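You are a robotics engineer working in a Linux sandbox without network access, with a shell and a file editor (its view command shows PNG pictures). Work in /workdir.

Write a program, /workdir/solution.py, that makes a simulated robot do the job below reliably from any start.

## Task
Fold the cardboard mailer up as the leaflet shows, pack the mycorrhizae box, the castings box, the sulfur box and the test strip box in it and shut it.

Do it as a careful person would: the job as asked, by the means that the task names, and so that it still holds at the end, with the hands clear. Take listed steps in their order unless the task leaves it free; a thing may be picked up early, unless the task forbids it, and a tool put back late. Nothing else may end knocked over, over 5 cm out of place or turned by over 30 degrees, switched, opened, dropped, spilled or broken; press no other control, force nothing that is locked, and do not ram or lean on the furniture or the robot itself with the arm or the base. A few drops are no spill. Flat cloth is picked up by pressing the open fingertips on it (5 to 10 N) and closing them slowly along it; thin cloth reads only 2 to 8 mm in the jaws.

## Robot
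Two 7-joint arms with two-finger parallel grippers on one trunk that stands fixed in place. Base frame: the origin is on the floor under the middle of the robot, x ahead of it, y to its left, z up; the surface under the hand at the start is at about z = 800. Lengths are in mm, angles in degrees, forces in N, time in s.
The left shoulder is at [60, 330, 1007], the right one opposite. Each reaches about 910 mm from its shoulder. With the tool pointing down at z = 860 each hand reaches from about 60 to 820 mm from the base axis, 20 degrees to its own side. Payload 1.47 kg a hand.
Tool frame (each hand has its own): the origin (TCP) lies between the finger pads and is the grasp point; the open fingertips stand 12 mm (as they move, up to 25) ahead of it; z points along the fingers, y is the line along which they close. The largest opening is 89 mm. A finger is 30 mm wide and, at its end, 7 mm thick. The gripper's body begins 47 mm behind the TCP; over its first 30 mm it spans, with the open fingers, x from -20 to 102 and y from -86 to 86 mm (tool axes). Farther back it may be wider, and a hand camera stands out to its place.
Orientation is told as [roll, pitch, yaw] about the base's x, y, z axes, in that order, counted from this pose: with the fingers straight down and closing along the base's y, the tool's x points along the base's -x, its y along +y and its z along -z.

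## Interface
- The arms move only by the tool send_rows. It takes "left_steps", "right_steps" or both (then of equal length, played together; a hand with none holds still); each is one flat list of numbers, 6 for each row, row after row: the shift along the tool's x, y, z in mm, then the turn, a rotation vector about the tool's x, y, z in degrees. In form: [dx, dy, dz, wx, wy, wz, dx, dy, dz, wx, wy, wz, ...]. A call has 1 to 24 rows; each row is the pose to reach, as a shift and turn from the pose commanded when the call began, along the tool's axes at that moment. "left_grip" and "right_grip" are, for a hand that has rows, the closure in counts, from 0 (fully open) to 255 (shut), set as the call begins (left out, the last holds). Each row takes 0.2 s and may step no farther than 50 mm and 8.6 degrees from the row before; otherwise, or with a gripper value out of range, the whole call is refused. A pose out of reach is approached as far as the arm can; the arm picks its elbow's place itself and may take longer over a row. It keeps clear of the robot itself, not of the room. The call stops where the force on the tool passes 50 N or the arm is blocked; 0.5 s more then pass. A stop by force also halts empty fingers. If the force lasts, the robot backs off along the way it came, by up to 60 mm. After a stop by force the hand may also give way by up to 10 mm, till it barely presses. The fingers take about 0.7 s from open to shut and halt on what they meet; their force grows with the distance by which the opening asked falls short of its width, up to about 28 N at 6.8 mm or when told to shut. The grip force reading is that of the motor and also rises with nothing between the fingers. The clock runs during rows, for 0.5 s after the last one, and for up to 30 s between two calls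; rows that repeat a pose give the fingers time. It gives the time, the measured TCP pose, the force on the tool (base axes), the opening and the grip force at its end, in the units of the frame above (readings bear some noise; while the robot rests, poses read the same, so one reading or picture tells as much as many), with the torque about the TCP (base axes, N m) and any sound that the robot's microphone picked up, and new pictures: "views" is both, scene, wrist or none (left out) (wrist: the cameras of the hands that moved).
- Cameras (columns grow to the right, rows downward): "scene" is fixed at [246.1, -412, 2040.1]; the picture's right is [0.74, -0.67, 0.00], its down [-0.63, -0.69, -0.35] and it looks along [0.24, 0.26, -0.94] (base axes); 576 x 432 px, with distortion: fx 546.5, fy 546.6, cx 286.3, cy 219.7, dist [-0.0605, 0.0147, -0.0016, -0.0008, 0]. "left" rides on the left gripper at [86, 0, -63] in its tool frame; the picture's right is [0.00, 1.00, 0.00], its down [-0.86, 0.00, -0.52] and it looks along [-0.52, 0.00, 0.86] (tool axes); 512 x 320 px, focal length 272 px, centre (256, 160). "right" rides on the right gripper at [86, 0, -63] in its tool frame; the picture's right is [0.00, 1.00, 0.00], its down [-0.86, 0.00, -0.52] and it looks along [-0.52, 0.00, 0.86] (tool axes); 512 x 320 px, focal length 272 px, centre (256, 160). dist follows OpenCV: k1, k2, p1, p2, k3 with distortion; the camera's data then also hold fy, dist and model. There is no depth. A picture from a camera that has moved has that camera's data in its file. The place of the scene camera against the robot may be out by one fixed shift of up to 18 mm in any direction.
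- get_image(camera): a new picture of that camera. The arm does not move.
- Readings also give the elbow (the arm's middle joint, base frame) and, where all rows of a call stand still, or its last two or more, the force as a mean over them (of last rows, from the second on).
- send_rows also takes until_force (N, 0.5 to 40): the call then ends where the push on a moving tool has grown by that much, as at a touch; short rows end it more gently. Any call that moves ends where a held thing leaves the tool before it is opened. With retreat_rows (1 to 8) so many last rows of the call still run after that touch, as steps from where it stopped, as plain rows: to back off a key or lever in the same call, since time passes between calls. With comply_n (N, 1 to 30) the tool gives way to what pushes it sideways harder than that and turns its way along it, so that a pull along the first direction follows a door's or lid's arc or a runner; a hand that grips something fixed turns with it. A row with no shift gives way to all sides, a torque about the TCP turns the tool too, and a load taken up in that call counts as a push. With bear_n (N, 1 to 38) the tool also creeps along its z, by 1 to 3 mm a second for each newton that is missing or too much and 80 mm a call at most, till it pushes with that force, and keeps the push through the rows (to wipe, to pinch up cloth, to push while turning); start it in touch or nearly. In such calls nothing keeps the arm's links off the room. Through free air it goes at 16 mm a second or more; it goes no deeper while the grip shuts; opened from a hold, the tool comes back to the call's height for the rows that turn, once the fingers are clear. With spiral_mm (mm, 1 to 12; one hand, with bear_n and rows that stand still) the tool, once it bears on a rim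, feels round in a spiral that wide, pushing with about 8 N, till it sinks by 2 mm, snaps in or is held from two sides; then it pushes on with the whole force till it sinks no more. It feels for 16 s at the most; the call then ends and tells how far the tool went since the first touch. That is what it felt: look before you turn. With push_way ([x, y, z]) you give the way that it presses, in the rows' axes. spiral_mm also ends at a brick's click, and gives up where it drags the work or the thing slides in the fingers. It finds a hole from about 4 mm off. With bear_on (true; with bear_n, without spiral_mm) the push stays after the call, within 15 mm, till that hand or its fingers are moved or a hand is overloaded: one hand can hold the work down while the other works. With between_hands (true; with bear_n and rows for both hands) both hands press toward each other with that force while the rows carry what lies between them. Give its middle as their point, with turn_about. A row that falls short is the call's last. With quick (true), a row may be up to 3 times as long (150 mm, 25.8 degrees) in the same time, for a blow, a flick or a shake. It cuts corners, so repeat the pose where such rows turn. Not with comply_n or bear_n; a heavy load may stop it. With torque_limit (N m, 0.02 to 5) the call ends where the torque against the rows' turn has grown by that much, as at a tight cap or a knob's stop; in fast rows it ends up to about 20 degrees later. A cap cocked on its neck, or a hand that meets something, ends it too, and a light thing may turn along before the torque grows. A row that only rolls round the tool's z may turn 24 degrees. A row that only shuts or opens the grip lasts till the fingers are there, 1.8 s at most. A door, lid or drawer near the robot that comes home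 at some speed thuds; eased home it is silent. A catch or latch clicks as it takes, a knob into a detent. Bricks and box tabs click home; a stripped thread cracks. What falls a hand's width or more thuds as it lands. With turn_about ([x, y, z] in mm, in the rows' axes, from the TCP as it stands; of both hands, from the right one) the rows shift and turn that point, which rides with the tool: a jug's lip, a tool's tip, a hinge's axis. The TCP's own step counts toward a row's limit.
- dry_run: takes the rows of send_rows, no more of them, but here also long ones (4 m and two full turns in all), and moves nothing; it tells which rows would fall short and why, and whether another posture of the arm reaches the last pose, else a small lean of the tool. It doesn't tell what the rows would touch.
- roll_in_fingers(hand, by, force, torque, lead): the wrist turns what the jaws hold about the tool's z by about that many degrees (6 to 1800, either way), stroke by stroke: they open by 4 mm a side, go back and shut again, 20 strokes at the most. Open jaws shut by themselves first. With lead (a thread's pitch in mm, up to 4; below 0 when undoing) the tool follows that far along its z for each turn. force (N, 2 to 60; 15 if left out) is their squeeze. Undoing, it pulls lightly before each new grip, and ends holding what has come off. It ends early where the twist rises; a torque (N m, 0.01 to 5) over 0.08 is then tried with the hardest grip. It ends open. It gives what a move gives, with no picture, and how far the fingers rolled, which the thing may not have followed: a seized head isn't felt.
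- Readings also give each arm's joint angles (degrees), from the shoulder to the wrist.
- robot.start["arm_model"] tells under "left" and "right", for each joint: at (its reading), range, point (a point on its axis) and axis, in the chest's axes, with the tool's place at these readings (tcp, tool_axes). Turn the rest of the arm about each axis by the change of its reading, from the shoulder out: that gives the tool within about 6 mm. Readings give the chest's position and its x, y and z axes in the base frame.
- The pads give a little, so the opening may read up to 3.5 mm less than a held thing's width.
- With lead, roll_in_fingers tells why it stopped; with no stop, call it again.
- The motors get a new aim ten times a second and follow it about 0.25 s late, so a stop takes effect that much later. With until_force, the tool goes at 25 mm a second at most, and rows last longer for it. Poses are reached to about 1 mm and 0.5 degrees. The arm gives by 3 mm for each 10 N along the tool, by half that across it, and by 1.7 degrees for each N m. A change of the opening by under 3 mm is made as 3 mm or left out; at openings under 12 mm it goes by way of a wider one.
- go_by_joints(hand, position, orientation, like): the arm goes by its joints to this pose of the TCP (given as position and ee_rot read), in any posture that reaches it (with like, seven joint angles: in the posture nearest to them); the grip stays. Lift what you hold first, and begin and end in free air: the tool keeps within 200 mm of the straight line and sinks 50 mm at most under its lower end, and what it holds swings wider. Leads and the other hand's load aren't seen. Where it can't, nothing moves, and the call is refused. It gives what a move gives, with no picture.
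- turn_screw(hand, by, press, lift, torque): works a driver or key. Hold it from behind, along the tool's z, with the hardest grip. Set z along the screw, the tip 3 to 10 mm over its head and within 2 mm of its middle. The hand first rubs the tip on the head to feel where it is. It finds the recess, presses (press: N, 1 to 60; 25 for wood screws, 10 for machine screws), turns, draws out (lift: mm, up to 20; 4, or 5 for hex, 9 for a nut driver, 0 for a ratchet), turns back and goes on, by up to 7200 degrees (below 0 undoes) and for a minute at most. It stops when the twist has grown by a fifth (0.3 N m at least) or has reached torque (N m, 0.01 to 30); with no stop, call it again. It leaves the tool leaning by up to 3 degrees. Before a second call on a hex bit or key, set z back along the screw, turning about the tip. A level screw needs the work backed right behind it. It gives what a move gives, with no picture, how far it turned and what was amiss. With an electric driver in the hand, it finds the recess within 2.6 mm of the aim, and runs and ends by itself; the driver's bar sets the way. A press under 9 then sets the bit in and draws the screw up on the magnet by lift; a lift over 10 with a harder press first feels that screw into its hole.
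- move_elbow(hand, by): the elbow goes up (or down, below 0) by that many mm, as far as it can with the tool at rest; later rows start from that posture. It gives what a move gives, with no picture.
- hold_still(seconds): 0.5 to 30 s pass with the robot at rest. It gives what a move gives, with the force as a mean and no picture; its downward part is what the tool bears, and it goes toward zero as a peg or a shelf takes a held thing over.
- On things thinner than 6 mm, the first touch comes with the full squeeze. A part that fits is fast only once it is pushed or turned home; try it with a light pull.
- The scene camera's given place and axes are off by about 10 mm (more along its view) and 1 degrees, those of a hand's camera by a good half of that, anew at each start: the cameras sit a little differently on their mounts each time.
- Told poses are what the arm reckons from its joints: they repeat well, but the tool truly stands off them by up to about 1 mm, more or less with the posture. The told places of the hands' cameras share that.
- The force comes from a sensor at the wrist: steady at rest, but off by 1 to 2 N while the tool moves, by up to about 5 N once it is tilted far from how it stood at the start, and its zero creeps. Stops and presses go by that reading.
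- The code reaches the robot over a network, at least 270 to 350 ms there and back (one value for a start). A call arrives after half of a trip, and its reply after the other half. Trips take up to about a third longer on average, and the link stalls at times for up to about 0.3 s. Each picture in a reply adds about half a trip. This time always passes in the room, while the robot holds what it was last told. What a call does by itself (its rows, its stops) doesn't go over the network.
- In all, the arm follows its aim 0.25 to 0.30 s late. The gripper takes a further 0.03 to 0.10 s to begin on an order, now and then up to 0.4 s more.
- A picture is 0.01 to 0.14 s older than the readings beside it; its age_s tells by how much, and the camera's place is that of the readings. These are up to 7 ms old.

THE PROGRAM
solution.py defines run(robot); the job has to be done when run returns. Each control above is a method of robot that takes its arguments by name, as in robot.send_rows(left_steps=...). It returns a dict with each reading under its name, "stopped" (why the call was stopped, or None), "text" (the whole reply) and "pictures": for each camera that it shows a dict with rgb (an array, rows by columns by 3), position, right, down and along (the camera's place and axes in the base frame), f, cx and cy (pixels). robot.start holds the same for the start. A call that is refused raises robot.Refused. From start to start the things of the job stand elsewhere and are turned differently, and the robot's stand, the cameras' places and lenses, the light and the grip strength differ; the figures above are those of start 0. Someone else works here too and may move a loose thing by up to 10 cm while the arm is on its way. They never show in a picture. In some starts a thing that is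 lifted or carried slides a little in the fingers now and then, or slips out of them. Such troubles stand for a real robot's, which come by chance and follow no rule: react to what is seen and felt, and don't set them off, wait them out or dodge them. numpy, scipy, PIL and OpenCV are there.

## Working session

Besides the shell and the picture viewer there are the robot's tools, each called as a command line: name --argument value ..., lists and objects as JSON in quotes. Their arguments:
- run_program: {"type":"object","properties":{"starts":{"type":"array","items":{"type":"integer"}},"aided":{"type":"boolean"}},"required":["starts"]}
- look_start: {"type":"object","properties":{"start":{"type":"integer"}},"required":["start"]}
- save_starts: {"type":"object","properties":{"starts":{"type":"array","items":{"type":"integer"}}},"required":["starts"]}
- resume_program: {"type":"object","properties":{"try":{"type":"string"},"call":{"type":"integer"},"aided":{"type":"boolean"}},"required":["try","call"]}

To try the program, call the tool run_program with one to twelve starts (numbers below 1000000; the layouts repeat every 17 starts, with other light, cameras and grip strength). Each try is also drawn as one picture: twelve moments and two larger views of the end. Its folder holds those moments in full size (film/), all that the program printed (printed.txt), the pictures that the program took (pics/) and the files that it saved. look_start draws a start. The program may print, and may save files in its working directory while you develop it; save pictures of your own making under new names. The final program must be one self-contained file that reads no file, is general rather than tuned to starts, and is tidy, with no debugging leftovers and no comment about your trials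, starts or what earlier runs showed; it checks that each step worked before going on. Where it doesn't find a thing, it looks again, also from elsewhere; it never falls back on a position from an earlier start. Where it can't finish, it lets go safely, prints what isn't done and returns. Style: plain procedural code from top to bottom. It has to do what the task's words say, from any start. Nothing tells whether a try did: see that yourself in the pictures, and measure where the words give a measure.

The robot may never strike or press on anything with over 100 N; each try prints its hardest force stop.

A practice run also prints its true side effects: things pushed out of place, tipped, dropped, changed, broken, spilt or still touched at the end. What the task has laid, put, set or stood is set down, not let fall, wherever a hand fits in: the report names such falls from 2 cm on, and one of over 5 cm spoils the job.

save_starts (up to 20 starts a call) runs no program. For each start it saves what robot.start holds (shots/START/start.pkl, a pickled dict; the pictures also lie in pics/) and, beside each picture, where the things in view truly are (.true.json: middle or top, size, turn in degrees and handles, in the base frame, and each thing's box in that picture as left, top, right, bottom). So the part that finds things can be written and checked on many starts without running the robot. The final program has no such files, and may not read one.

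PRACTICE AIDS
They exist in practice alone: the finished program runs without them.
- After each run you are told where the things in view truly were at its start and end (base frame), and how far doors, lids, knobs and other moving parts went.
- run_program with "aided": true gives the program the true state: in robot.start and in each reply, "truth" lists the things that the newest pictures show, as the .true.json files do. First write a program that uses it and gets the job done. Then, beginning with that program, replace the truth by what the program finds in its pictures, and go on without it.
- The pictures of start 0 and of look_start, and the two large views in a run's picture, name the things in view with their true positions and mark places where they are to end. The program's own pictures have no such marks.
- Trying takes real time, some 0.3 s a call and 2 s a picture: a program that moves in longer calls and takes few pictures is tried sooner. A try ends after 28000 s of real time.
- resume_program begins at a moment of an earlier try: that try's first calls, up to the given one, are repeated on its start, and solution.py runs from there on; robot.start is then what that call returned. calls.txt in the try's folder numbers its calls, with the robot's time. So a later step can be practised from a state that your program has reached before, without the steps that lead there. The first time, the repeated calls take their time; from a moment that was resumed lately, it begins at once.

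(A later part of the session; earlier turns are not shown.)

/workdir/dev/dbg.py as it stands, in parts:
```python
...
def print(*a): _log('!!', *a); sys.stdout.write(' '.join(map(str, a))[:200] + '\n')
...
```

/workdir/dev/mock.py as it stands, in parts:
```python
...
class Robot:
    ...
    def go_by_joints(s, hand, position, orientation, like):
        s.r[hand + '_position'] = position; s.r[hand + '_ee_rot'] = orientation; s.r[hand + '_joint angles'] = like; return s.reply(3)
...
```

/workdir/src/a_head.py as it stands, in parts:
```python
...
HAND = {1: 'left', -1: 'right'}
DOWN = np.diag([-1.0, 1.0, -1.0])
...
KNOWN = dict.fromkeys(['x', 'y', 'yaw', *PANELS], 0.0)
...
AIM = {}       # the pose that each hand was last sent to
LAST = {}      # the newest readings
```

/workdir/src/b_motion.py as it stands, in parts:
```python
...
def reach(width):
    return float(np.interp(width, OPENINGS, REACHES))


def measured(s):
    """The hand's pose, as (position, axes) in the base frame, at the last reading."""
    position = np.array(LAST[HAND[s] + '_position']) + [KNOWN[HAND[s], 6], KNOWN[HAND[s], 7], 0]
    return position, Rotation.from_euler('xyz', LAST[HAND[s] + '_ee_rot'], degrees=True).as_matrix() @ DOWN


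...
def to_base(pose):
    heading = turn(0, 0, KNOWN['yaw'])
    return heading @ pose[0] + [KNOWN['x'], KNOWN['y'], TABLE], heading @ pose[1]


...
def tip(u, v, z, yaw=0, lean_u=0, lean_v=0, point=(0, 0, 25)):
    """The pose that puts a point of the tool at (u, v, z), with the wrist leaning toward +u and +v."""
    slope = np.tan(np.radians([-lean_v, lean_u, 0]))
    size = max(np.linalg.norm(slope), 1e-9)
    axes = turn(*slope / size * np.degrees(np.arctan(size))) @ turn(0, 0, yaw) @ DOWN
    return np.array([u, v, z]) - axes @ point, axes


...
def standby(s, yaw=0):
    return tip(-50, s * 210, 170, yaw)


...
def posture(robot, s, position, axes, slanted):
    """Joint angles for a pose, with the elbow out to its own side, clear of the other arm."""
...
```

```bash
cd /workdir && cat src/d_steps.py
```

```text
# ---------------------------------------------------------------- the flat blank

def survey(robot):
    """Finds the blank and the boxes, and from views round the blank how each hand camera sits on its mount."""
    for attempt in range(3):
        KNOWN.update(x=550, y=0, yaw=0)
        if attempt:
            for s in HAND:
                swing(robot, s, tip(-250 + 70 * attempt, s * 180, 280))
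        if any(search(take_view(robot, s), mailer_solids, card_tint, '', TABLE, 250, range(-48, 49, 4)) > 0.5 for s in HAND):
            break
    else:
        raise RuntimeError('the mailer is not to be seen')
    views = []
    for u, z, yaw, lean_u, lean_v in ((-90, 210, 0, 0, 5), (0, 170, 270, -10, 8), (30, 150, 90, -10, 20)):
        for s in HAND:
            swing(robot, s, turned(tip(u, s * 180, z, s * yaw, lean_u, s * lean_v), np.zeros(3), 0, 0, -KNOWN['yaw']))
        views += [take_view(robot, s) for s in HAND]
    loose = {(word, k): spread for word in HAND.values() for k, spread in enumerate([5, 5, 5, 0.6, 0.6, 0.6, 0.7, 0.7])}
    loose.update(x=20, y=20, yaw=5)
    if fit(views, mailer_solids, card_tint, loose, (24, 16, 8, 4, 3, 3)) < 0.7:
        raise RuntimeError('the views of the flat mailer do not agree')
    for name in BOXES:
        any(find_box(view, name, (KNOWN['x'] - 20, KNOWN['y'] + s * 250), 190) for s, view in zip(HAND, views))


def square_up(robot):
    """Draws the blank nearer, square to the robot and midway between the boxes, with a finger behind each side flap."""
    sides = [[place[1] for place in PLACES.values() if s * (place[1] - KNOWN['y']) > 0] for s in HAND]
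    y = (min(sides[0]) + max(sides[1])) / 2 if all(sides) else KNOWN['y']
    x = min(KNOWN['x'] - 15, max(515, KNOWN['x'] - 82))
    for s in HAND:
        swing(robot, s, tip(70, s * 175, 170, s * 90))
    move(robot, {s: [tip(68, s * 160, 10, s * 90)] for s in HAND}, 0)
    move(robot, {s: [tip(68, s * 160, -0.8, s * 90), tip(59.5, s * 154.5, -0.8, s * 90)] for s in HAND}, step=3)
    ways = {s: [] for s in HAND}
    for part in np.linspace(0, 1, 16)[1:]:
        middle = to_mailer([KNOWN['x'] + (x - KNOWN['x']) * part, KNOWN['y'] + (y - KNOWN['y']) * min(1, 2 * part), TABLE])
        for s in HAND:
            pose = turned(tip(59.5, s * 154.5, -0.8, s * 90), np.zeros(3), 0, 0, -KNOWN['yaw'] * min(1, 1.3 * part))
            ways[s].append(shifted(pose, *middle))
    move(robot, ways, step=8)
    KNOWN.update(x=x - 3, y=y, yaw=0)
    move(robot, {s: [tip(69, s * 158, 2, s * 90), tip(69, s * 175, 120, s * 90), standby(s, s * 90)] for s in HAND})
    look(robot, 1, {})
    require(abs(KNOWN['yaw']) < 10, 'the blank does not lie square')


# ---------------------------------------------------------------- front and back walls

def raise_front_edge(robot, s):
    """Drags the front edge up with the side of a fingertip, till its crease gives enough to get a finger under it."""
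    def at(u, z, lean=6):
        return tip(u, s * 30, z, s * 90, -lean, 0, (0, s * 22.5, reach(45)))

    def arc(angle):
        sine, cosine = sincos(angle)
        return at(51.2 - 149 * cosine, 149 * sine - 1, np.interp(angle, [20, 62], [6, 32]))

    go(robot, s, [at(-110, 60), at(-110, 20)], 45)
    catch_edge(robot, s, at(-110, 0), arc(0))
    go(robot, s, [arc(angle) for angle in range(2, 63, 2)])
    go(robot, s, [arc(angle) for angle in range(62, 37, -2)] + [at(-117, 65, 32)], step=8)


def fold_front(robot):
    s = -1 if KNOWN['y'] > 0 else 1

    def behind(angle):
        sine, cosine = sincos(angle)
        return tip(-52 - 40 * cosine - 8.5 * sine, s * 30, 1.5 + 40 * sine - 8.5 * cosine, s * 90,
                   -np.interp(angle, [90, 140], [40, 30]))

    swing(robot, s, tip(-125, s * 220, 170, s * 90))
    swing(robot, -s, tip(78, -s * 10, 130, -s * 180, 12))
    if KNOWN['front'] < 30:
        hold(robot, -s, 78, -s * 10, -s * 180, 12, 0, 72)
    if KNOWN['front'] < 30 and KNOWN['back'] < 15:
        raise_front_edge(robot, s)
    else:
        go(robot, s, [tip(-125, s * 30, 65, s * 90, -35)], 0)
    go(robot, s, [tip(-115, s * 30, 16, s * 90, -35), behind(30)], 0, step=8)
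    lift(robot, -s, 80)
    go(robot, -s, [tip(0, 0, 75, -s * 180, 20)])
    hold(robot, -s, 0, 0, -s * 180, 20, 0, 72, 45)
    go(robot, s, [behind(angle) for angle in range(30, 151, 5)])
    wait(robot, 10)
    go(robot, s, [behind(angle) for angle in range(140, 69, -10)] + [tip(-110, s * 30, 55, s * 90, -40), tip(-100, s * 200, 150, s * 90)])
    lift(robot, -s, 150)
    go(robot, -s, [standby(-s, -s * 180)])
    look(robot, s, {'front': 82, 'back': 24})
    require(KNOWN['front'] > 70, 'the front wall does not stand')


def under_lid(angle):
    """The left hand's shut fingers under the lid, which stands at this angle in line with the back wall."""
    sine, cosine = sincos(angle)
    radius, lean = np.interp(angle, [20, 60], [120, 110]), np.interp(angle, [12, 35], [50, 65])
    v = np.interp(angle, [12, 20, 40, 60, 90, 115], [108, 104, 88, 88, 68, 55])
    gap = 1.5 + 9 * sine + (118 - v) / np.tan(np.radians(lean)) * cosine * np.interp(angle, [60, 90], [1, 0])
    place = np.array([51.5 + radius * cosine + gap * sine, v, max(1.5 + radius * sine - gap * cosine, 26)])
    return turned(tip(*place, 90, 0, lean, (15, 0, 25)), place, 0, 0, -np.interp(angle, [55, 90, 135], [0, 38, 32]))


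def fold_back(robot):
    """The left hand swings the lid and back wall over; the right one holds the floor down, then the side flap."""
    swing(robot, 1, standby(1, 90))
    swing(robot, -1, tip(5, 0, 170, 0, -15))
    go(robot, -1, [tip(5, 0, 50, 0, -10), tip(0, 0, 18, 0, -10)], 72, step=20)
    hold(robot, -1, -15, 0, 0, -15, 0, 72)
    first = under_lid(10)
    go(robot, 1, [tip(60, 200, 130, 90, 0, 50), shifted(first, 0, 40, 50), shifted(first, 0, 25, 0), first], 0, step=20)
    go(robot, 1, [under_lid(angle) for angle in range(15, 106, 5)])
    go(robot, 1, [under_lid(angle) for angle in range(100, 39, -5)])
    lift(robot, -1)
    go(robot, -1, [standby(-1)])
    swing(robot, -1, standby(-1, -270))
    go(robot, -1, [tip(0, -160, 130, -270, 0, -20)])
    hold(robot, -1, 0, -160, -270, 0, -20, 72)
    go(robot, 1, [under_lid(angle) for angle in [*range(45, 136, 5), 139]])
    wait(robot, 10)
    go(robot, 1, [under_lid(angle) for angle in range(135, 54, -5)] + [shifted(under_lid(55), 0, 70, 30), standby(1, 90)])
    lift(robot, -1, 150)
    go(robot, -1, [standby(-1, -270)])
    look(robot, -1, {'back': 85, 'lid': 2, 'front': KNOWN['front']})
    require(KNOWN['back'] > 70, 'the back wall does not stand')


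# ---------------------------------------------------------------- ears and side walls

def hold_floor(robot, s):
    swing(robot, s, standby(s))
    go(robot, s, [tip(-12, s * 110, 170, 0, -5, s * 20)])
    hold(robot, s, -12, s * 45, 0, 0, s * 20, 0, 20)


def leave_floor(robot, s):
    lift(robot, s, 150)
    go(robot, s, [standby(s)])


def fold_ears(robot, s):
    """Sweeps both ears of one side in, past their resting angle."""
    # Each pose: inward from the wall, outward from the ear's crease, lean away from the ear, lean outward.
    sweeps = {1: [(-30, 35, 20, 45), (0, 35, 15, 45), (18, 28, 0, 45), (30, 15, -12, 35), (30, -20, -18, 22)],
              -1: [(-30, 35, 20, 20), (0, 35, 18, 20), (18, 28, 8, 20), (30, 15, 0, 20), (30, -20, 0, 20)]}
    swing(robot, s, standby(s))
    hold_floor(robot, -s)
    for end, sweep in sweeps.items():
        way = [tip(end * (53.5 - inward), s * (85 + outward), 15, 0, end * away, s * lean) for inward, outward, away, lean in sweep]
        go(robot, s, [shifted(way[0], 0, s * 55, 130), shifted(way[0], 0, s * 35, 90), shifted(way[0], end * 10, s * 10, 15), way[0]][end < 0:], 0, step=25)
        go(robot, s, way[1:], step=5, twist=5)
        wait(robot, 5)
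        go(robot, s, [way[3], way[2], shifted(way[2], 0, s * 40, 90)], step=15)
    go(robot, s, [standby(s)])
    leave_floor(robot, -s)
    look(robot, s, {HAND[s] + ' front ear': 84, HAND[s] + ' back ear': 84})
    require(min(KNOWN[HAND[s] + ' front ear'], KNOWN[HAND[s] + ' back ear']) > 65, 'an ear does not stay in')


def flap_point(wall, lining, along, rim=8):
    """(inward, up) from the side wall's crease of a point along the lining; the angles count from the table."""
    return sum(length * np.array([-sincos(angle)[1], sincos(angle)[0]])
               for length, angle in ((53, wall), (6.7, wall + rim), (along, lining))) + [0, 1.5]


def at_side(s, inward, z, lean, width=0, finger=0, u=-10):
    """The outer (1) or inner (-1) fingertip, or the middle between them, at a place counted from the side wall's crease."""
    return tip(u, s * (88.3 - inward), z, 0, 0, s * lean, (0, s * finger * width / 2, reach(width)))


def behind_lining(s, wall, bend, along, lean, u=-10):
    """The outer fingertip against the back of the lining, which is bent by so much against the wall."""
    sine, cosine = sincos(wall + bend)
    inward, z = flap_point(wall, wall + bend, along, 11)
    return at_side(s, inward - 1.5 * sine, z - 1.5 * cosine, lean, 28, 1, u)


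def raise_side(robot, s):
    """Drags the side flap's edge up, takes the lining in the jaws and stands the wall up with it."""
    def edge(v, z, lean=6):
        return at_side(s, 88.3 - v, z, lean, 45, 1, -26)

    def arc(angle):
        sine, cosine = sincos(angle)
        return edge(144.5 + 46 * cosine, 46 * sine - 1, np.interp(angle, [20, 70], [6, 30]))

    def holding(wall, lining, width=0, finger=0):
        return at_side(s, *flap_point(wall, lining, 26), 90 - lining, width, finger, np.interp(wall, [0, 30], [-26, -20]))

    if KNOWN[HAND[s] + ' wall'] > 40:
        return
    (hold_floor if s < 0 else clamp_wall)(robot, -s)
    go(robot, s, [edge(203.5, 110), edge(203.5, 45)], 45)
    if KNOWN[HAND[s] + ' lining'] < 15:
        catch_edge(robot, s, edge(203.5, 0), arc(0))
        go(robot, s, [arc(angle) for angle in range(5, 61, 5)])
        go(robot, s, [arc(50), edge(186, 38, 28)], step=8)
    go(robot, s, [edge(204, 26, 30), edge(204, 10, 30), edge(180, 12, 30), holding(0, 60, 45, 1)], step=8)
    go(robot, s, [holding(0, 60, 20, 1)] + [holding(0, 60)] * 4, 0)
    go(robot, s, [holding(wall, 60 + 0.9 * wall) for wall in range(5, 36, 5)])
    go(robot, s, [behind_lining(s, wall, 62 if wall > 35 else 56, 28, np.interp(wall, [35, 75], [0, 35]), np.interp(wall, [35, 60], [-20, -10]))
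                  for wall in (35, 40, 50, 60, 70, 80, 90, 95)], 28)
    wait(robot, 5)
    go(robot, s, [behind_lining(s, wall, 55, 32, 35) for wall in (80, 65)]
       + [at_side(s, -50, 110, 35, 28, 1), at_side(s, -105, 115, 38, 40, -1), standby(s)])
    (leave_floor if s < 0 else let_go)(robot, -s)
    look(robot, s, {HAND[s] + ' wall': 55, HAND[s] + ' lining': 29})
    require(KNOWN[HAND[s] + ' wall'] > 40, 'a side wall does not rise')


def pinch_ears(robot, s):
    """Pinches both ears of one side and presses them down, which draws the front and back walls upright and holds the mailer."""
    def at(v, z, width=0):
        return tip(1.5, s * v, z, 0, -10, 0, (0, 0, reach(width)))

    go(robot, s, [shifted(at(88, 140, 45), -30, 0, 0), at(88, 80, 45)], 45)
    go(robot, s, [at(88, 10, 45)], step=15)
    for stroke in (8.5, 4.4):
        go(robot, s, [at(85, 10)] * 3, 14)
        go(robot, s, [at(85, 21)] * 2)
        go(robot, s, [at(85, 21)] * 3, 0)
        goal, depth = present(s)[0][2] - stroke, 8
        for _ in range(6):
            missing = present(s)[0][2] - goal
            if missing < 0.5 or force_on(s)[2] > 28:
                break
            depth += min(1.1 * missing, 6)
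            go(robot, s, [sunk(s, at(85, 21), depth)], step=3)
        if stroke > 8:
            ease_off(robot, s, 14)


def ease_off(robot, s, width):
    """Takes the push off what the jaws hold, then opens them."""
    pose = present(s)
    go(robot, s, [pose] * 2)
    go(robot, s, [pose] * 3, width)


def clamp_wall(robot, s, u=-5, lean=8, z=25):
    """Takes a finished side wall in the jaws and presses it onto the table."""
    pose = tip(u, s * 85, z, 0, -lean)
    go(robot, s, [shifted(pose, -40, s * 80, 110), shifted(pose, -20, 0, 65), shifted(pose, -6, 0, 38)], 28)
    go(robot, s, [pose], step=15)
    go(robot, s, [pose] * 4, 0)
    bear_down(robot, s, pose)


def let_go(robot, s):
    ease_off(robot, s, 24)
    pose = present(s)
    go(robot, s, [shifted(pose, -6, 0, 40), shifted(pose, -30, 0, 70), standby(s)], step=25)


def roll_lining(robot, s):
    """Pushes the side wall upright and rolls its lining over the ears into the mailer."""
    sweep = [at_side(s, -58 * cosine - 6 * sine, 1.5 + 58 * sine - cosine, 40) for sine, cosine in map(sincos, range(40, 95, 5))]
    go(robot, s, [at_side(s, -100, 110, 40)] + sweep, 0, step=15)
    go(robot, s, [at_side(s, *place) for place in ((-2, 66, 15), (5, 68, 0), (8, 60, 0), (7, 54, 0), (4.5, 46, 0))], step=3)
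    wait(robot, 4)
    go(robot, s, [at_side(s, 2, 58, 0), at_side(s, -20, 75, 10), at_side(s, -40, 110, 20)], step=10)
    go(robot, s, [standby(s)])
    KNOWN[HAND[s] + ' rim'] = 55


def slanted_at(s, inward, z, lean, width=30, u=16):
    """The outer pad's lowest corner at a place counted from the side wall's crease; the wrist leans toward the robot."""
    axes = turn(-s * lean, 0, 0) @ turn(0, -45, 0) @ turn(0, 0, 180) @ DOWN
    return np.array([u, s * (88.3 - inward), z]) - axes @ [-15, -s * width / 2, reach(width)], axes


def press_tab_home(robot, s):
    """Squeezes the lining against the wall, which brings its tab over the slot, and presses the rim with the palm."""
    clear, astride = slanted_at(s, -70, 150, 10, u=-10), slanted_at(s, -1.5, 12, 0, 10)
    swing(robot, s, clear, True)
    if KNOWN[HAND[s] + ' wall'] > 80:
        go(robot, s, [slanted_at(s, -9, 75, 0), slanted_at(s, -9, 48, 0)], 30, step=15)
    else:
        go(robot, s, [slanted_at(s, -85, 90, 30), slanted_at(s, -52, 34, 30)], 30, step=15)
        go(robot, s, [slanted_at(s, -47 * cosine - 1.5 * sine, 1.5 + 47 * sine - 1.5 * cosine, 30)
                      for sine, cosine in map(sincos, range(40, 91, 10))], step=5)
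    go(robot, s, [slanted_at(s, -1.5, 45, 0), slanted_at(s, -1.5, 18, 0)], step=3, twist=5)
    heard = go(robot, s, [slanted_at(s, -1.5, z, 0, width) for z, width in ((17, 22), (16, 14), (14, 12))] + [astride], 12)
    for _ in range(5):
        heard += go(robot, s, [astride] * 4, 0)
        heard += go(robot, s, [astride] * 3, 15)
        heard += go(robot, s, [shifted(astride, 0, 0, -24)], step=1.5, until_force=30)
        heard += go(robot, s, [astride])
        if 'click' in heard:
            break
    go(robot, s, [astride] * 3, 24)
    go(robot, s, [slanted_at(s, -1.5, 70, 0, 10), clear])
    swing(robot, s, standby(s))
    return 'click' in heard


def lock_side(robot, s):
    """Rolls a side wall over its ears and locks it, while the other hand holds the opposite side."""
    side = HAND[s]
    (pinch_ears if s < 0 else clamp_wall)(robot, -s)
    if KNOWN[side + ' rim'] < 30:
        roll_lining(robot, s)
    clicked = press_tab_home(robot, s)
    let_go(robot, -s)
    KNOWN.update({side + ' front ear': 89.4, side + ' back ear': 89.4, side + ' rim': 91, side + ' lining': 88,
                  'front': 89.5, 'back': 89.5})
    look(robot, s, {side + ' wall': 89.5})
    require(KNOWN[side + ' wall'] > (75 if clicked else 84), 'the wall springs open')


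# ---------------------------------------------------------------- packing

def box_at(name):
    return to_mailer([*PLACES[name][:2], TABLE])[:2]


def is_inside(name):
    return np.all(np.abs(box_at(name)) < [48, 78])


def glance(robot, s, u, v, z):
    go(robot, s, [standby(s), tip(u, s * v, z)], 89)
    view = take_view(robot, s)
    go(robot, s, [standby(s)])
    swing(robot, s, standby(s))
    return view


def seen_inside(robot, s, name):
    """Looks into the mailer for a box."""
    view = glance(robot, s, -15, 20, 150)
    locate(view, {})
    return find_box(view, name, (KNOWN['x'], KNOWN['y']), 70) > 0.2 and is_inside(name)


def seek_box(robot, name):
    """Looks for a box on both sides of the mailer, before it and in it. Returns the side that it is on."""
    first = 1 if name not in PLACES or box_at(name)[1] > 0 else -1
    for u, v, z in ((-110, 230, 170), (-110, 60, 170), (-190, 150, 230)):
        for s in (first, -first):
            found = find_box(glance(robot, s, u, v, z), name, to_base(tip(-20, s * v, 0))[0], 230) > 0.3
            if (found and not is_inside(name)) or seen_inside(robot, s, name):
                return 1 if box_at(name)[1] > 0 else -1
    raise RuntimeError('it is not to be seen')


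def holding_box(u, v, z, yaw, lean):
    """The fingertips round a box's ends, their lowest corner z above the table, the wrist leaning toward the camera."""
    axes = turn(0, 0, yaw) @ turn(0, -lean, 0) @ DOWN
    return np.array([u, v, z + 15 * sincos(lean)[0]]) - axes[:, 2] * reach(62), axes


def pick_box(robot, s, name, lean):
    """Takes a box by its ends, with the camera away from the lid, and turns it square beside the mailer."""
    least = -35 if s * box_at(name)[1] < 200 else 0
    heading = (s * (PLACES[name][2] - KNOWN['yaw']) + 90 - least) % 180 + least
    if 35 < heading < 120 and s * box_at(name)[1] - 135 * sincos(heading)[0] < 110:
        heading += 180

    def over(z):
        u, v = box_at(name)
        change = (s * (PLACES[name][2] - KNOWN['yaw']) - heading) % 180 - 90
        return holding_box(min(u, -74) if abs(v) < 115 else u, v, z, s * (heading + change), lean)

    def beside(z):
        return [holding_box(-85, s * 240, z, s * max(heading, 0) * part, lean) for part in (0, 0.5, 1)]

    go(robot, s, beside(130) + [over(110)], 89)
    for z, radius in ((65, 130), (40, 30)):
        before = box_at(name)
        require(find_box(take_view(robot, s), name, PLACES[name], radius) > 0.3, 'it is not where it was')
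        require(np.linalg.norm(box_at(name) - before) < 25, 'it has been moved')
        go(robot, s, [over(z)], 89 if z > 40 else 76)
    go(robot, s, [over(8)], step=5, until_force=8)
    require(not LAST['stopped'], 'the fingers come down on something')
    go(robot, s, [over(8)] * 4, 57)
    require(opening(s) > 59, 'the jaws shut on nothing')
    go(robot, s, [over(40)] + beside(40)[::-1], step=25)
    require(opening(s) > 59, 'it has slipped out of the jaws')


def put_box(robot, s, u, v, lean):
    """Carries the box low to the front wall, which it crosses side on, and sets it in its place."""
    def at(u, z):
        return holding_box(u, v, z, 0, lean)

    for way in ([holding_box(-90, s * 130, 36, 0, lean), at(-90, 36)], [at(-88, 70), at(-18, 70), at(max(u - 20, -14), 54)]):
        go(robot, s, way, step=22)
        require(opening(s) > 59, 'it has slipped out of the jaws')
    go(robot, s, [at(min(u, 20), 42), at(u, 34), at(u, 24)], step=5, until_force=10)
    require(opening(s) > 59, 'it has slipped out of the jaws')
    ease_off(robot, s, 67)
    go(robot, s, [shifted(present(s), *offset) for offset in ((0, -0.06 * v, 8), (0, -0.25 * v, 21), (-15, -0.25 * v, 90))], step=15)


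def slide_box(robot, s, name, u, v, lean):
    """Slides a box in the mailer to its place with the shut fingertips on its top."""
    start, side = box_at(name)
    start = np.clip(start - 3, -31, u)

    def on_top(u, v, z):
        return holding_box(u, v, z, 0, np.interp(u, [-31, 28], [0, 20]))

    go(robot, s, [on_top(start, side, 120), on_top(start, side, 70)], 0)
    go(robot, s, [on_top(start, side, 18)], step=4, until_force=3)
    height = (present(s)[0] - on_top(start, side, 0)[0])[2]
    go(robot, s, [on_top(start, side, height)] * 3 + [on_top(u + 2, 1.1 * v, height)] * 2, step=4, bear_n=5)
    go(robot, s, [shifted(present(s), 0, 0, 15), shifted(present(s), -15, 0, 100)], step=15)


def free_place(s, name):
    """The place for a box as (u, v, the hand's lean): on this side of the mailer if may be, and at the back first."""
    places = [(u, side * 33, lean) for side in (s, -s) for u, lean in ((28, 20), (-17, 6))]
    others = [box_at(other) for other in PLACES if other != name]
    return next((place for place in places if all(np.any(np.abs(other - place[:2]) > [30, 50]) for other in others)), places[1])


def pack_box(robot, name):
    s = seek_box(robot, name)
    u, v, lean = free_place(s, name)
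    if is_inside(name):
        slide_box(robot, s, name, u, v, lean)
    else:
        pick_box(robot, s, name, lean)
        put_box(robot, s, u, v, lean)
    require(seen_inside(robot, s, name), 'it is not in the mailer')
    require(box_at(name)[0] > u - 8, 'it lies short of its place')


# ---------------------------------------------------------------- the lid

def at_tuck(s, bend=0, lid=0, back=0):
    """The jaws round the upright tuck flap from its side, turned with it, and drawn back along the fingers."""
    pose = tip(51.5, s * (32 + 0.79 * back), 176 + 0.62 * back, s * 90, 0, s * 52)
    return turned(turned(pose, np.array([51.5, 0, 153.7]), 0, -bend, 0), np.array([51.5, 0, 54.5]), 0, -lid, 0)


def take_tuck(robot, s):
    bend = KNOWN['tuck']
    swing(robot, s, standby(s, s * 90))
    go(robot, s, [at_tuck(s, bend, back=130), at_tuck(s, bend, back=60)], 36)
    go(robot, s, [at_tuck(s, bend)], step=15)
    go(robot, s, [at_tuck(s, bend)] * 4, 0)
    require(opening(s) > 1, 'the jaws miss the tuck flap')


def release_tuck(robot, s, bend):
    go(robot, s, [at_tuck(s, bend)] * 3, 36)
    go(robot, s, [at_tuck(s, bend, back=60), at_tuck(s, bend, back=130)], step=20)
    go(robot, s, [standby(s, s * 90)])


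def crease_wing(robot, s):
    """Sweeps a wing in past its resting angle while the other hand holds the lid by its tuck flap."""
    def behind(angle, gap=1.5):
        sine, cosine = sincos(angle)
        normal = np.array([cosine, s * sine, 0])
        place = np.array([51.5 - 30 * sine, s * (77 + 30 * cosine), 122]) + gap * normal
        pose = turned(tip(*place, s * 90, 0, s * 55, (15, 0, 25)), place, 0, 0, s * np.interp(angle, [0, 60, 150], [-18, 5, 18]))
        return onto(pose, place, normal)

    swing(robot, s, standby(s, s * 90))
    take_tuck(robot, -s)
    first = behind(0, 14)
    go(robot, s, [shifted(first, 0, s * 55, 60), shifted(first, 0, s * 25, 25)], 0)
    go(robot, s, [first] + [behind(angle) for angle in range(0, 151, 10)], step=10)
    wait(robot, 8)
    go(robot, s, [behind(angle) for angle in range(140, 59, -20)] + [shifted(behind(60), 0, s * 70, 40)], step=15)
    go(robot, s, [standby(s, s * 90)])
    release_tuck(robot, -s, KNOWN['tuck'])
    look(robot, s, {HAND[s] + ' wing': 84, 'lid': KNOWN['lid']})
    require(KNOWN[HAND[s] + ' wing'] > 70, 'the wing does not stay in')


def crease_tuck(robot):
    s = -1 if KNOWN['y'] > 0 else 1
    take_tuck(robot, s)
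    clamp_wall(robot, -s, -22, 12, 30)
    go(robot, s, [at_tuck(s, bend, -bend / 9) for bend in np.linspace(KNOWN['tuck'], 96, 13)])
    wait(robot, 8)
    go(robot, s, [at_tuck(s, bend) for bend in (90, 80, 70, 60)])
    release_tuck(robot, s, 60)
    let_go(robot, -s)
    look(robot, s, {'tuck': 55, 'lid': 1})
    require(KNOWN['tuck'] > 42, 'the tuck flap does not stay bent')


def astride_lid(s, lid, tuck):
    """The nearer fingertip on the tuck flap and the farther one on or over the lid, at these angles of theirs."""
    (sine, cosine), (tuck_sine, tuck_cosine) = sincos(lid), sincos(lid + tuck)
    crease, normal = np.array([51.5 - 99.2 * sine, 0, 54.5 + 99.2 * cosine]), np.array([tuck_cosine, 0, tuck_sine])
    place = crease + 30 * np.array([-tuck_sine, 0, tuck_cosine]) + 1.5 * normal
    lean = np.degrees(np.arcsin((1.5 + (crease - place) @ [cosine, 0, sine]) / 46)) + lid - 90
    position, axes = tip(*place, s * 90, -max(lean, np.interp(lid, [0, 45], [12, -10])), 0, (0, s * 23, reach(46)))
    return position + normal * max(0, -7 * s * axes[:, 1] @ normal), axes


def on_lid(s, lid, along, width):
    """The farther fingertip on the lid, this far from its hinge."""
    sine, cosine = sincos(lid)
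    return tip(51.5 - along * sine + 1.5 * cosine, 0, 54.5 + along * cosine + 1.5 * sine, s * 90, 0, 0, (0, -s * width / 2, reach(width)))


def shut_lid(robot):
    """Lowers the lid, steers the tuck flap in behind the front wall and presses the lid home; the other hand backs the mailer."""
    s = -1 if KNOWN['y'] > 0 else 1

    def backing(u, v, z):
        return tip(u, -s * v, z, -s * 180, 20, -s * 20, (-15, 0, reach(72)))

    swing(robot, -s, backing(-20, 220, 160))
    go(robot, -s, [backing(90, 190, 120)], 72)
    swing(robot, s, standby(s, s * 90))
    lid, tuck = KNOWN['lid'], KNOWN['tuck']
    first = astride_lid(s, lid, tuck)
    go(robot, s, [shifted(first, -30, s * 140, 45), shifted(first, 0, 0, 25)], 46)
    go(robot, s, [first], step=8)
    go(robot, s, [astride_lid(s, *pair) for pair in np.linspace((lid, tuck), (45, 62), 10)[1:]])
    go(robot, -s, [backing(85, 60, 50), backing(70, 0, 32), backing(60, 0, 32)], step=20)
    go(robot, -s, [backing(53.5, 0, 32)], step=3)
    for way, width in (([astride_lid(s, *pair) for pair in ((48, 72), (51, 83), (54, 95), (57, 108))], None),
                       ([astride_lid(s, *pair) for pair in ((61, 110), (65, 108), (70, 103), (72, 102))], None),
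                       ([on_lid(s, 72, 54, 70)], 70)):
        go(robot, s, way, width, step=3, twist=3)
        require(np.linalg.norm(force_on(s)) < 10, 'the lid catches on something')
    go(robot, s, [on_lid(s, angle, 54, 70) for angle in (78, 84, 90, 93)], step=3)
    go(robot, s, [on_lid(s, 80, 54, 70), on_lid(s, 82, 82, 70)], step=6)
    go(robot, s, [on_lid(s, 90, 82, 70), sunk(s, on_lid(s, 90, 82, 70), 5)], step=3)
    go(robot, s, [on_lid(s, 75, 82, 70), shifted(on_lid(s, 75, 82, 70), 0, s * 40, 50), standby(s, s * 90)], step=20)
    go(robot, -s, [backing(65, 0, 36), backing(85, 80, 70), backing(40, 210, 150), standby(-s, -s * 180)], step=20)
    KNOWN.update({'tuck': 91, 'left wing': 88.7, 'right wing': 88.7})
    look(robot, s, {'lid': 89})
    require(KNOWN['lid'] > 83, 'the lid does not stay shut')


# ---------------------------------------------------------------- the job

def withdraw(robot):
    """Frees what the jaws hold and draws both hands clear of the mailer, the higher one first."""
    for s in sorted(HAND, key=lambda s: -measured(s)[0][2]):
        try:
            ease_off(robot, s, min(opening(s) + 14, 89))
            if present(s)[0][2] < 120 or s * present(s)[0][1] < 180:
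                lift(robot, s, 110)
            position, axes = present(s)
            go(robot, s, [(np.array([position[0], s * 260, max(position[2], 170)]), axes), (standby(s)[0] + [-30, s * 50, 0], axes)])
            swing(robot, s, standby(s))
        except (RuntimeError, robot.Refused) as trouble:
            print(f'The {HAND[s]} hand is not clear: {trouble}')


def carry_out(robot, words, creases, step, *arguments):
    """Does a step; where it fails, lets go, looks how its creases stand and tries again."""
    for again in range(5):
        try:
            if again and creases:
                look(robot, -1 if 'right' in creases[0] else 1, {name: KNOWN[name] for name in creases})
            step(robot, *arguments)
            return True
        except (RuntimeError, robot.Refused) as trouble:
            print(f'Could not {words}: {trouble}')
            withdraw(robot)
    return False


def run(robot):
    LAST.update(robot.start)
    AIM.update({s: measured(s) for s in HAND})
    steps = [('find the mailer', [], survey),
             ('square up the blank', ['front'], square_up),
             ('raise the front wall', ['front', 'back'], fold_front),
             ('raise the back wall', ['back'], fold_back)]
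    steps += [(f'turn in the {side} ears', [side + ' front ear', side + ' back ear'], fold_ears, s) for s, side in HAND.items()]
    for s, side in reversed(HAND.items()):
        steps += [(f'raise the {side} wall', [side + ' wall', side + ' lining'], raise_side, s),
                  (f'lock the {side} wall', [side + ' wall', side + ' lining'], lock_side, s)]
    steps += [(f'pack the {name}', [], pack_box, name) for name in BOXES]
    steps += [(f'fold the {side} wing', [side + ' wing', 'lid'], crease_wing, s) for s, side in HAND.items()]
    steps += [('fold the tuck flap', ['tuck', 'lid'], crease_tuck), ('shut the lid', ['lid', 'tuck'], shut_lid)]
    for number, step in enumerate(steps):
        if not carry_out(robot, *step):
            print('Not done:', '; '.join(words for words, *_ in steps[number:]))
            return
    print('The mailer is folded, packed and shut.')
```

```bash
cd /workdir && ls runs/080_start113 | head -20 && sed -n 375,396p runs/080_start113/calls.txt | cut -c1-220 && cat runs/080_start113/printed.txt | head -20 && cat pl.sh mk.sh && ls runs | tail -22
```

```text
calls.txt
film
film.png
pics
printed.txt
solution.py
375 886.3 s send_rows
376 888.0 s send_rows
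377 890.8 s send_rows
378 893.4 s go_by_joints
379 894.8 s send_rows
380 895.1 s get_image
381 896.8 s send_rows
382 902.9 s send_rows
383 904.6 s send_rows
384 907.5 s go_by_joints
385 909.7 s send_rows
386 911.4 s send_rows
387 914.0 s send_rows
388 917.5 s send_rows
389 919.0 s send_rows
390 920.8 s send_rows
391 922.0 s send_rows
392 923.2 s send_rows
393 924.5 s send_rows
394 925.7 s send_rows
395 926.9 s send_rows
396 928.1 s send_rows
Could not shut the lid: the lid does not stay shut
The mailer is folded, packed and shut.
#!/bin/sh
d=$(ls -d /workdir/runs/$1* | tail -1); echo $d; cut -c1-${3:-200} $d/log.txt | grep -E "${2:-.}"
#!/bin/sh
# no argument: the final program; else with the practice layer and the given extra lines
cd /workdir; cat src/a_head.py src/b_motion.py src/c_sight.py src/d_steps.py > solution.py
if [ $# -gt 0 ]; then cat dev/dbg.py dev/m9b.py >> solution.py; printf '\n%s\n' "$@" >> solution.py; fi
python3 -m py_compile solution.py
076_start31
076_start32
077_start0
078_start0
079_start19
079_start23
079_start3
079_start30
080_start102
080_start104
080_start105
080_start107
080_start109
080_start110
080_start111
080_start113
080_start114
080_start118
081_start104
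081_start107
081_start113
082_start113
```

```bash
cd /workdir && cat src/c_sight.py; ls src; cat src/e_* 2>/dev/null | head -150
```

```text
# ---------------------------------------------------------------- sight

def mailer_solids(known):
    """The corners of each panel, as a slab 3 mm thick, in the base frame."""
    placed = {None: (turn(0, 0, known['yaw']), np.array([known['x'], known['y'], TABLE]))}
    solids = {}
    for name, (parent, point, axis, outline) in PANELS.items():
        axes, origin = placed[parent]
        bent, point = turn(axis[0] * known[name], axis[1] * known[name], 0), np.array([*point, 1.5])
        axes, origin = placed[name] = axes @ bent, origin + axes @ (point - bent @ point)
        solids[name] = np.array([(u, v, z) for z in (0, 3) for u, v in outline]) @ axes.T + origin
    return solids


def box_solids(known):
    """The corners of the box that is being looked for."""
    corners = np.array([(x, y, z) for x in (-0.5, 0.5) for y in (-0.5, 0.5) for z in (-0.5, 0.5)]) * BOX_SIZE
    axes = turn(0, 0, known['box yaw']) @ turn(known['box roll'], 0, 0)
    return {'box': corners @ axes.T + [known['box x'], known['box y'], known['box z']]}


def hand_solids(looking):
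    """Generous hulls round the fingers, and round the body of the hand that is not looking."""
    solids = []
    for s in HAND:
        (position, axes), half = measured(s), opening(s) / 2
        end = reach(opening(s)) + 2
        hulls = [[(x, side * y, z) for x in (-19, 19) for y, z in ((half - 3, end), (half + 11, end), (half - 3, -47), (half + 42, -47))]
                 for side in (1, -1)]
        if s != looking:
            hulls.append([(x, y, z) for x in (-45, 45) for y in (-60, 60) for z in (-45, -260)])
            hulls.append([(x, y, z) for x in (0, 115) for y in (-30, 30) for z in (-45, -110)])
        solids += [np.array(hull) @ axes.T + position for hull in hulls]
    return solids


def project(view, points, known=KNOWN):
    error = [known[view['hand'], k] for k in range(8)]
    seen = ((points - view['position'] - [*error[6:], 0]) @ view['axes'] - error[:3]) @ turn(*error[3:6])
    return view['f'] * seen[..., :2] / np.maximum(seen[..., 2:], 5) + view['centre']


def paint(shape, outlines):
    mask = np.zeros(shape, np.uint8)
    for outline in outlines:
        cv2.fillConvexPoly(mask, cv2.convexHull(np.round(np.clip(outline, -2e3, 2e3) * 16).astype(np.int32)), 1, shift=4)
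    return mask


def sample(image, places, outside=0):
    return cv2.remap(image, places.astype(np.float32), None, cv2.INTER_LINEAR, borderValue=outside)


def read_picture(s, picture):
    """A hand camera's picture as log colours against the table's, with the camera's place and what the hands leave free."""
    smooth = cv2.GaussianBlur(picture['rgb'].astype(np.float32), (0, 0), 0.7)
    colour = np.log(smooth + 4)
    unclipped = colour[smooth.max(2) < 245]
    colour -= np.median(unclipped[unclipped[:, 2] >= np.percentile(unclipped[:, 2], 85)], axis=0)
    view = {'hand': HAND[s], 'colour': colour, 'position': np.array(picture['position']), 'f': picture['f'],
            'axes': np.array([picture['right'], picture['down'], picture['along']]).T,
            'centre': np.array([picture['cx'], picture['cy']]) - 0.5}
    clouds = [np.linspace(solid[:, None], solid[None], 12).reshape(-1, 3) for solid in hand_solids(s)]
    clouds = [cloud[(cloud - view['position']) @ view['axes'][:, 2] > 10] for cloud in clouds]
    view['free'] = 1 - paint(colour.shape[:2], [project(view, cloud) for cloud in clouds if len(cloud)])
    return view


def card_tint(colour):
    return colour[..., 0] - colour[..., 2]


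def box_tint(name):
    direction, floor, gain, _ = BOXES[name]
    sine, cosine = sincos(direction)

    def tint(colour):
        red, blue = colour[..., 0] - colour[..., 1], colour[..., 1] - colour[..., 2]
        return np.float32(np.maximum(gain * (red * cosine + blue * sine - 0.8 * abs(blue * cosine - red * sine) - floor), 0))
    return tint


def search(view, model, tint, prefix, level, radius, yaws):
    """Puts a thing where, within the radius of its present place, its outline best encloses its tint.
    Returns the share of the outline's inside that has the tint, less the share of the surroundings."""
    centre, cell, eye = np.array([KNOWN[prefix + 'x'], KNOWN[prefix + 'y']]), 2.5, view['position']
    shapes = []
    for yaw in yaws:
        solids = model({**KNOWN, prefix + 'yaw': yaw}).values()
        shapes.append([((eye + (solid - eye) * (level - eye[2]) / np.minimum(solid[:, 2:] - eye[2], -60))[:, :2] - centre) / cell
                       for solid in solids])
    half, margin = int(max(np.abs(np.vstack(shape)).max() for shape in shapes)) + 7, int(radius / cell)
    steps = np.arange(-half - margin, half + margin + 1) * cell
    plane = np.stack(np.broadcast_arrays(centre[0] + steps, centre[1] + steps[:, None], level), axis=-1)
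    strength = np.clip(tint(view['colour']) * 5 - 0.6, 0, 1) * view['free']
    top, best = sample(np.float32(strength), project(view, plane)), (-1, 0, 0, 0)
    for yaw, shape in zip(yaws, shapes):
        inside = paint((2 * half + 1,) * 2, [outline + half for outline in shape])
        ring = cv2.dilate(inside, np.ones((13, 13))) - inside
        _, score, _, place = cv2.minMaxLoc(cv2.matchTemplate(top, np.float32(inside / inside.sum() - ring / ring.sum()), cv2.TM_CCORR))
        best = max(best, (score, *(centre + (np.array(place) - margin) * cell), yaw))
    KNOWN.update(zip((prefix + 'x', prefix + 'y', prefix + 'yaw'), best[1:]))
    return best[0]


def outline_points(view, solids):
    """Points on the solids' common outline: their place, outward normal, and the two corners they lie between."""
    corners = [project(view, solid).astype(np.float32) for solid in solids.values()]
    covered = paint(view['free'].shape, corners)
    found, first = [], 0
    for pixels in corners:
        hull = cv2.convexHull(pixels, returnPoints=False).ravel()
        for i, j in zip(hull, np.roll(hull, -1)):
            edge = pixels[j] - pixels[i]
            length = np.linalg.norm(edge)
            for at in np.arange(2.5, min(length, 1500) - 2, 3):
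                found.append([*(pixels[i] + edge * at / length), edge[1] / length, -edge[0] / length, first + i, first + j])
        first += len(pixels)
    found = np.array(found).reshape(-1, 6)
    across = found[:, None, :2] + found[:, None, 2:4] * np.array([-3, 2, 4])[:, None]
    return found[sample(view['free'], across).all(1) & ~sample(covered, across[:, 1:]).any(1)]


def find_edges(tint, points, span):
    """How far out along each normal the tint falls to the table's; NaN where it does not within the span."""
    offsets = np.arange(-span - 2, span + 2.1, 0.5)
    profile = sample(tint, points[:, None, :2] + points[:, None, 2:4] * offsets[:, None], np.nan)
    inside, outside = (profile[:, :-8] + profile[:, 2:-6]) / 2, (profile[:, 6:-2] + profile[:, 8:]) / 2
    fall = np.nan_to_num(inside - outside)
    score = fall * ((outside < 0.25) & (inside > 0.2)) / (1 + (offsets[4:-4] / span) ** 2 / 2)
    rows, best = np.arange(len(points)), np.clip(score.argmax(1), 1, fall.shape[1] - 2)
    before, peak, after = (fall[rows, best + k] for k in (-1, 0, 1))
    between = np.clip((after - before) / np.maximum(2 * (2 * peak - before - after), 1e-6), -1, 1)
    return np.where(score[rows, best] > 0.12, offsets[4:-4][best] + between / 2, np.nan)


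def fit(views, model, tint, loose, spans=(14, 8, 4, 3)):
    """Moves the loose entries of KNOWN (name: how far it may well be off) till the model's outline lies on the
    edges in the views. Returns the share of the outline that was found there."""
    names, spread = list(loose), np.array(list(loose.values()), float)
    start = np.array([KNOWN[name] for name in names])
    tints = [tint(view['colour']) for view in views]
    change = np.zeros(len(names))

    def misfit(change, matches):
        known = {**KNOWN, **dict(zip(names, start + change * spread))}
        corners, parts = np.vstack(list(model(known).values())), []
        for view, (places, first, second) in zip(views, matches):
            pixels = project(view, corners, known)
            edge, arm = pixels[second] - pixels[first], places - pixels[first]
            parts.append((edge[:, 0] * arm[:, 1] - edge[:, 1] * arm[:, 0]) / np.linalg.norm(edge, axis=1))
        return np.concatenate(parts)

    for span in spans:
        matches, expected = [], 0
        for view, image in zip(views, tints):
            points = outline_points(view, model(KNOWN))
            expected += len(points)
            offset = find_edges(image, points, span) if len(points) else np.zeros(0)
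            points, offset = points[np.isfinite(offset)], offset[np.isfinite(offset)]
            matches.append((points[:, :2] + points[:, 2:4] * offset[:, None], *points[:, 4:].T.astype(int)))
        errors = misfit(change, matches)
        slopes = np.array([misfit(change + step, matches) - errors for step in 0.01 * np.eye(len(names))]).T / 0.01
        step = np.zeros(len(names))
        for scale in np.geomspace(span, span / 5, 8):
            weights = 0.3 / (1 + ((errors + slopes @ step) / scale) ** 2)
            step = -np.linalg.solve(slopes.T * weights @ slopes + np.eye(len(names)), slopes.T * weights @ errors + change)
        change += step
        KNOWN.update(zip(names, start + change * spread))
    return np.sum(np.abs(errors + slopes @ step) < 1.5) / max(expected, 20)


def take_view(robot, s):
    LAST.update(robot.get_image(camera=HAND[s]))
    return read_picture(s, LAST['pictures'][HAND[s]])


def scan_creases(view, names):
    """Sets each of these creases to the angle at which the model best covers the card in the view."""
    gain = (np.clip(card_tint(view['colour']) * 5 - 0.6, 0, 1) - 0.5) * view['free']
    for name in names:
        scores = {}
        for angle in [KNOWN[name], *range(-8, 130, 6)]:
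            outlines = [project(view, solid) for solid in mailer_solids({**KNOWN, name: angle}).values()]
            scores[angle] = np.sum(gain * paint(gain.shape, outlines)) - 1.5 * abs(angle - KNOWN[name])
        KNOWN[name] = max(scores, key=scores.get)


def locate(view, creases):
    """Finds the mailer's place and these creases' angles in a view. If it is not near where it was, looks farther.
    With its back wall only a little bent it may rest on the lid instead of the floor."""
    before, found = dict(KNOWN), []
    for farther in (False, True):
        for tipped in [0, KNOWN['back']][:1 + (15 < KNOWN['back'] < 40)]:
            KNOWN['floor'] = tipped
            if farther:
                search(view, mailer_solids, card_tint, '', TABLE, 140, KNOWN['yaw'] + np.arange(-32, 33, 4))
            loose = {'x': 8, 'y': 8, 'yaw': 4, **{name: 1.5 for name in PANELS if KNOWN[name]}}
            fit([view], mailer_solids, card_tint, {'x': 8, 'y': 8, 'yaw': 4}, (12, 6))
            scan_creases(view, creases)
            share = fit([view], mailer_solids, card_tint, {**loose, **dict.fromkeys(creases, 8)}, (8, 5, 3, 3))
            if share > 0.8:
                return True
            found.append((share, dict(KNOWN)))
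            KNOWN.update(before)
    share, known = max(found, key=lambda entry: entry[0])
    if share > 0.65:
        KNOWN.update(known)
    return share > 0.65


def look(robot, s, expected):
    """Looks at the mailer, from a second place too if need be, and measures the creases that have been worked."""
    KNOWN.update(expected)
    for aside in (False, True):
        swing(robot, s, standby(s, s * 270 * aside))
        go(robot, s, [tip(0, s * 175, 185, s * 270, 0, s * 15) if aside else tip(-50, s * 160, 170, 0, 0, s * 22)], 89)
        found = locate(take_view(robot, s), expected)
        go(robot, s, [standby(s, s * 270 * aside)])
        if found:
            return
    raise RuntimeError('the mailer is not to be seen')


def find_box(view, name, near, radius):
    """Looks for a box, flat or on its side, within a radius of a place and notes where it lies.
    Returns the share of its outline that was found."""
    best, tint, shape = 0, box_tint(name), view['free'].shape
    shaded = (view['colour'].max(2) < BOXES[name][3]) & (card_tint(view['colour']) < 0.3)
    marked = cv2.medianBlur(np.uint8((tint(view['colour']) > 0.15) | shaded), 3) * view['free']
    for roll, height in ((0, 10), (90, 19)):
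        KNOWN.update({'box x': near[0], 'box y': near[1], 'box z': TABLE + height, 'box roll': roll})
        if search(view, box_solids, tint, 'box ', TABLE + height, radius, range(-90, 90, 10)) < 0.08:
            continue
        around = cv2.dilate(paint(shape, [project(view, box_solids(KNOWN)['box'])]), np.ones((15, 15)))
        tinted = np.argwhere(marked * around)[:, ::-1]
        silhouette = cv2.GaussianBlur(np.float32(paint(shape, [tinted] if len(tinted) else [])), (0, 0), 1)
        share = fit([view], box_solids, lambda colour: silhouette, {'box x': 10, 'box y': 10, 'box yaw': 15}, (8, 5, 3, 3))
        if share > best + 0.15:
            best, PLACES[name] = share, np.array([KNOWN['box x'], KNOWN['box y'], KNOWN['box yaw']])
    return best
a_head.py
b_motion.py
c_sight.py
d_steps.py
```

```bash
cd /workdir && cat src/a_head.py src/b_motion.py src/c_sight.py src/d_steps.py > solution.py && cat >> solution.py <<'EOF'


def run(robot):
    LAST.update(robot.start)
    AIM.update({s: measured(s) for s in HAND})
    KNOWN.update(x=511, y=-66, yaw=5)
    def show(tag):
        print(tag, [(HAND[s], LAST[HAND[s] + '_position'], LAST[HAND[s] + '_ee_rot'], LAST[HAND[s] + '_joint angles'], LAST[HAND[s] + '_elbow']) for s in HAND])
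    show('start')
    s = 1
    def backing(u, v, z):
        return tip(u, -s * v, z, -s * 180, 20, -s * 20, (-15, 0, reach(72)))
    def tryit(h, pose):
        position, axes = to_base(pose)
        like = posture(robot, h, position, axes, False)
        print('like', np.round(like))
        try:
            LAST.update(robot.go_by_joints(hand=HAND[h], position=position.tolist(), like=like,
                orientation=Rotation.from_matrix(axes @ DOWN).as_euler('xyz', degrees=True).tolist()))
            AIM[h] = measured(h)
            show('ok')
            return True
        except robot.Refused as e:
            print('refused', e)
    if not tryit(-1, backing(-20, 220, 160)):
        tryit(-1, standby(-1, -90))
        tryit(-1, backing(-20, 220, 160))
EOF
```

```text
(no output)
```

resume_program --try "080_start113" --call 381

```text
start 113: the program ran to its end; ended at 901 s after 1 calls; force stops 0; side effects: none; picture: runs/083_start113/film.png
truly, at the start (base frame, mm): cardboard mailer middle [587.0, -41.0, 801.0], turned -98.0 degrees; mycorrhizae box middle [503.0, 198.0, 810.0], turned -31.0 degrees; cardboard mailer inside top [591.0, -42.0, 803.0], turned -98.0 degrees; castings box middle [605.0, 214.0, 810.0], turned 14.0 degrees; sulfur box middle [516.0, -356.0, 810.0], turned -5.0 degrees; test strip box middle [616.0, -354.0, 810.0], turned -19.0 degrees; cardboard mailer right front ear middle [496.0, -137.0, 801.0], turned to -0.0 degrees (shut 90.0, open 0.0); cardboard mailer right inner wall middle [563.0, -214.0, 801.0], turned to -0.0 degrees (shut 90.0, open 0.0); cardboard mailer right wall top middle [567.0, -185.0, 801.0], turned to -0.0 degrees (shut 90.0, open 0.0); cardboard mailer right outer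 wall middle [571.0, -155.0, 801.0], turned to -0.0 degrees (shut 90.0, open 0.0); cardboard mailer front wall middle [510.0, -31.0, 801.0], turned to 0.0 degrees (shut 90.0, open 0.0); cardboard mailer left front ear middle [526.0, 75.0, 801.0], turned to -0.0 degrees (shut 90.0, open 0.0); cardboard mailer right back ear middle [648.0, -158.0, 801.0], turned to 0.0 degrees (shut 90.0, open 0.0); cardboard mailer left outer wall middle [603.0, 73.0, 801.0], turned to -0.0 degrees (shut 90.0, open 0.0); cardboard mailer left wall top middle [607.0, 102.0, 801.0], turned to -0.0 degrees (shut 90.0, open 0.0); cardboard mailer left inner wall middle [611.0, 131.0, 801.0], turned to -0.0 degrees (shut 90.0, open 0.0)
truly, at the end (base frame, mm): cardboard mailer middle [510.0, -66.0, 801.0], turned -85.0 degrees; mycorrhizae box middle [535.0, -32.0, 813.0], turned -82.0 degrees; cardboard mailer inside top [514.0, -66.0, 803.0], turned -85.0 degrees; castings box middle [492.0, -36.0, 813.0], turned -82.0 degrees; sulfur box middle [543.0, -98.0, 813.0], turned 96.0 degrees; test strip box middle [498.0, -100.0, 813.0], turned 95.0 degrees; cardboard mailer right lid wing middle [550.0, -142.0, 905.0], turned to 83.9 degrees (shut 90.0, open 0.0); cardboard mailer left lid wing middle [536.0, 16.0, 905.0], turned to 83.7 degrees (shut 90.0, open 0.0); cardboard mailer right wall top middle [518.0, -151.0, 854.0], turned to 93.5 degrees (shut 90.0, open 0.0); cardboard mailer left wall top middle [503.0, 19.0, 854.0], turned to 93.8 degrees (shut 90.0, open 0.0); cardboard mailer right outer wall middle [518.0, -154.0, 828.0], turned to 89.5 degrees (shut 90.0, open 0.0); cardboard mailer right inner wall middle [518.0, -147.0, 828.0], turned to 85.7 degrees (shut 90.0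, open 0.0); cardboard mailer right back ear middle [547.0, -148.0, 827.0], turned to 89.4 degrees (shut 90.0, open 0.0); cardboard mailer right front ear middle [489.0, -153.0, 827.0], turned to 89.4 degrees (shut 90.0, open 0.0); cardboard mailer left front ear middle [474.0, 16.0, 827.0], turned to 89.4 degrees (shut 90.0, open 0.0); cardboard mailer left outer wall middle [503.0, 22.0, 828.0], turned to 89.5 degrees (shut 90.0, open 0.0)
truly, parts that move: cardboard mailer right front ear turns from 90 (shut) to 0 (open) degrees: -0 at the start, -6.5 to 150.4 on the way, 89.4 at the end; cardboard mailer right inner wall turns from 90 (shut) to 0 (open) degrees: -0 at the start, -0 to 109.3 on the way, 85.7 at the end; cardboard mailer right wall top turns from 90 (shut) to 0 (open) degrees: -0 at the start, -0.2 to 98.2 on the way, 93.5 at the end; cardboard mailer right outer wall turns from 90 (shut) to 0 (open) degrees: -0 at the start, -0.1 to 91.3 on the way, 89.5 at the end; cardboard mailer front wall turns from 90 (shut) to 0 (open) degrees: 0 at the start, 0 to 137.8 on the way, 90.1 at the end; cardboard mailer left front ear turns from 90 (shut) to 0 (open) degrees: -0 at the start, -6.5 to 147.4 on the way, 89.4 at the end; cardboard mailer right back ear turns from 90 (shut) to 0 (open) degrees: 0 at the start, -9.7 to 142.2 on the way, 89.4 at the end; cardboard mailer left outer wall turns from 90 (shut) to 0 (open) degrees: -0 at the start, -0.1 to 90.5 on the way, 89.5 at the end
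start [('left', [442.7, 138.4, 994.9], [-0.4, -0.2, 5.2], [97.9, -23.0, -63.0, 121.5, -21.6, 70.3, -130.5], [119.2, 415.0, 1285.9]), ('right', [481.3, -281.0, 994.5], [0.2, 0.3, 5.3], [81.7, -26.5, -65.0, 121.3, -24.8, 72.5, -158.1], [90.8, -446.0, 1279.0])]
like [-56.  36.  70.  93. -11.  90.  11.]
ok [('left', [442.3, 137.9, 995.3], [-0.4, -0.1, 5.2], [98.0, -23.0, -63.0, 121.4, -21.5, 70.4, -130.5], [119.2, 415.0, 1285.9]), ('right', [531.1, -290.4, 971.8], [-20.2, -18.7, -171.7], [-57.4, 37.5, 71.8, 93.3, -13.0, 90.6, 12.2], [205.2, -464.1, 1228.9])]
```

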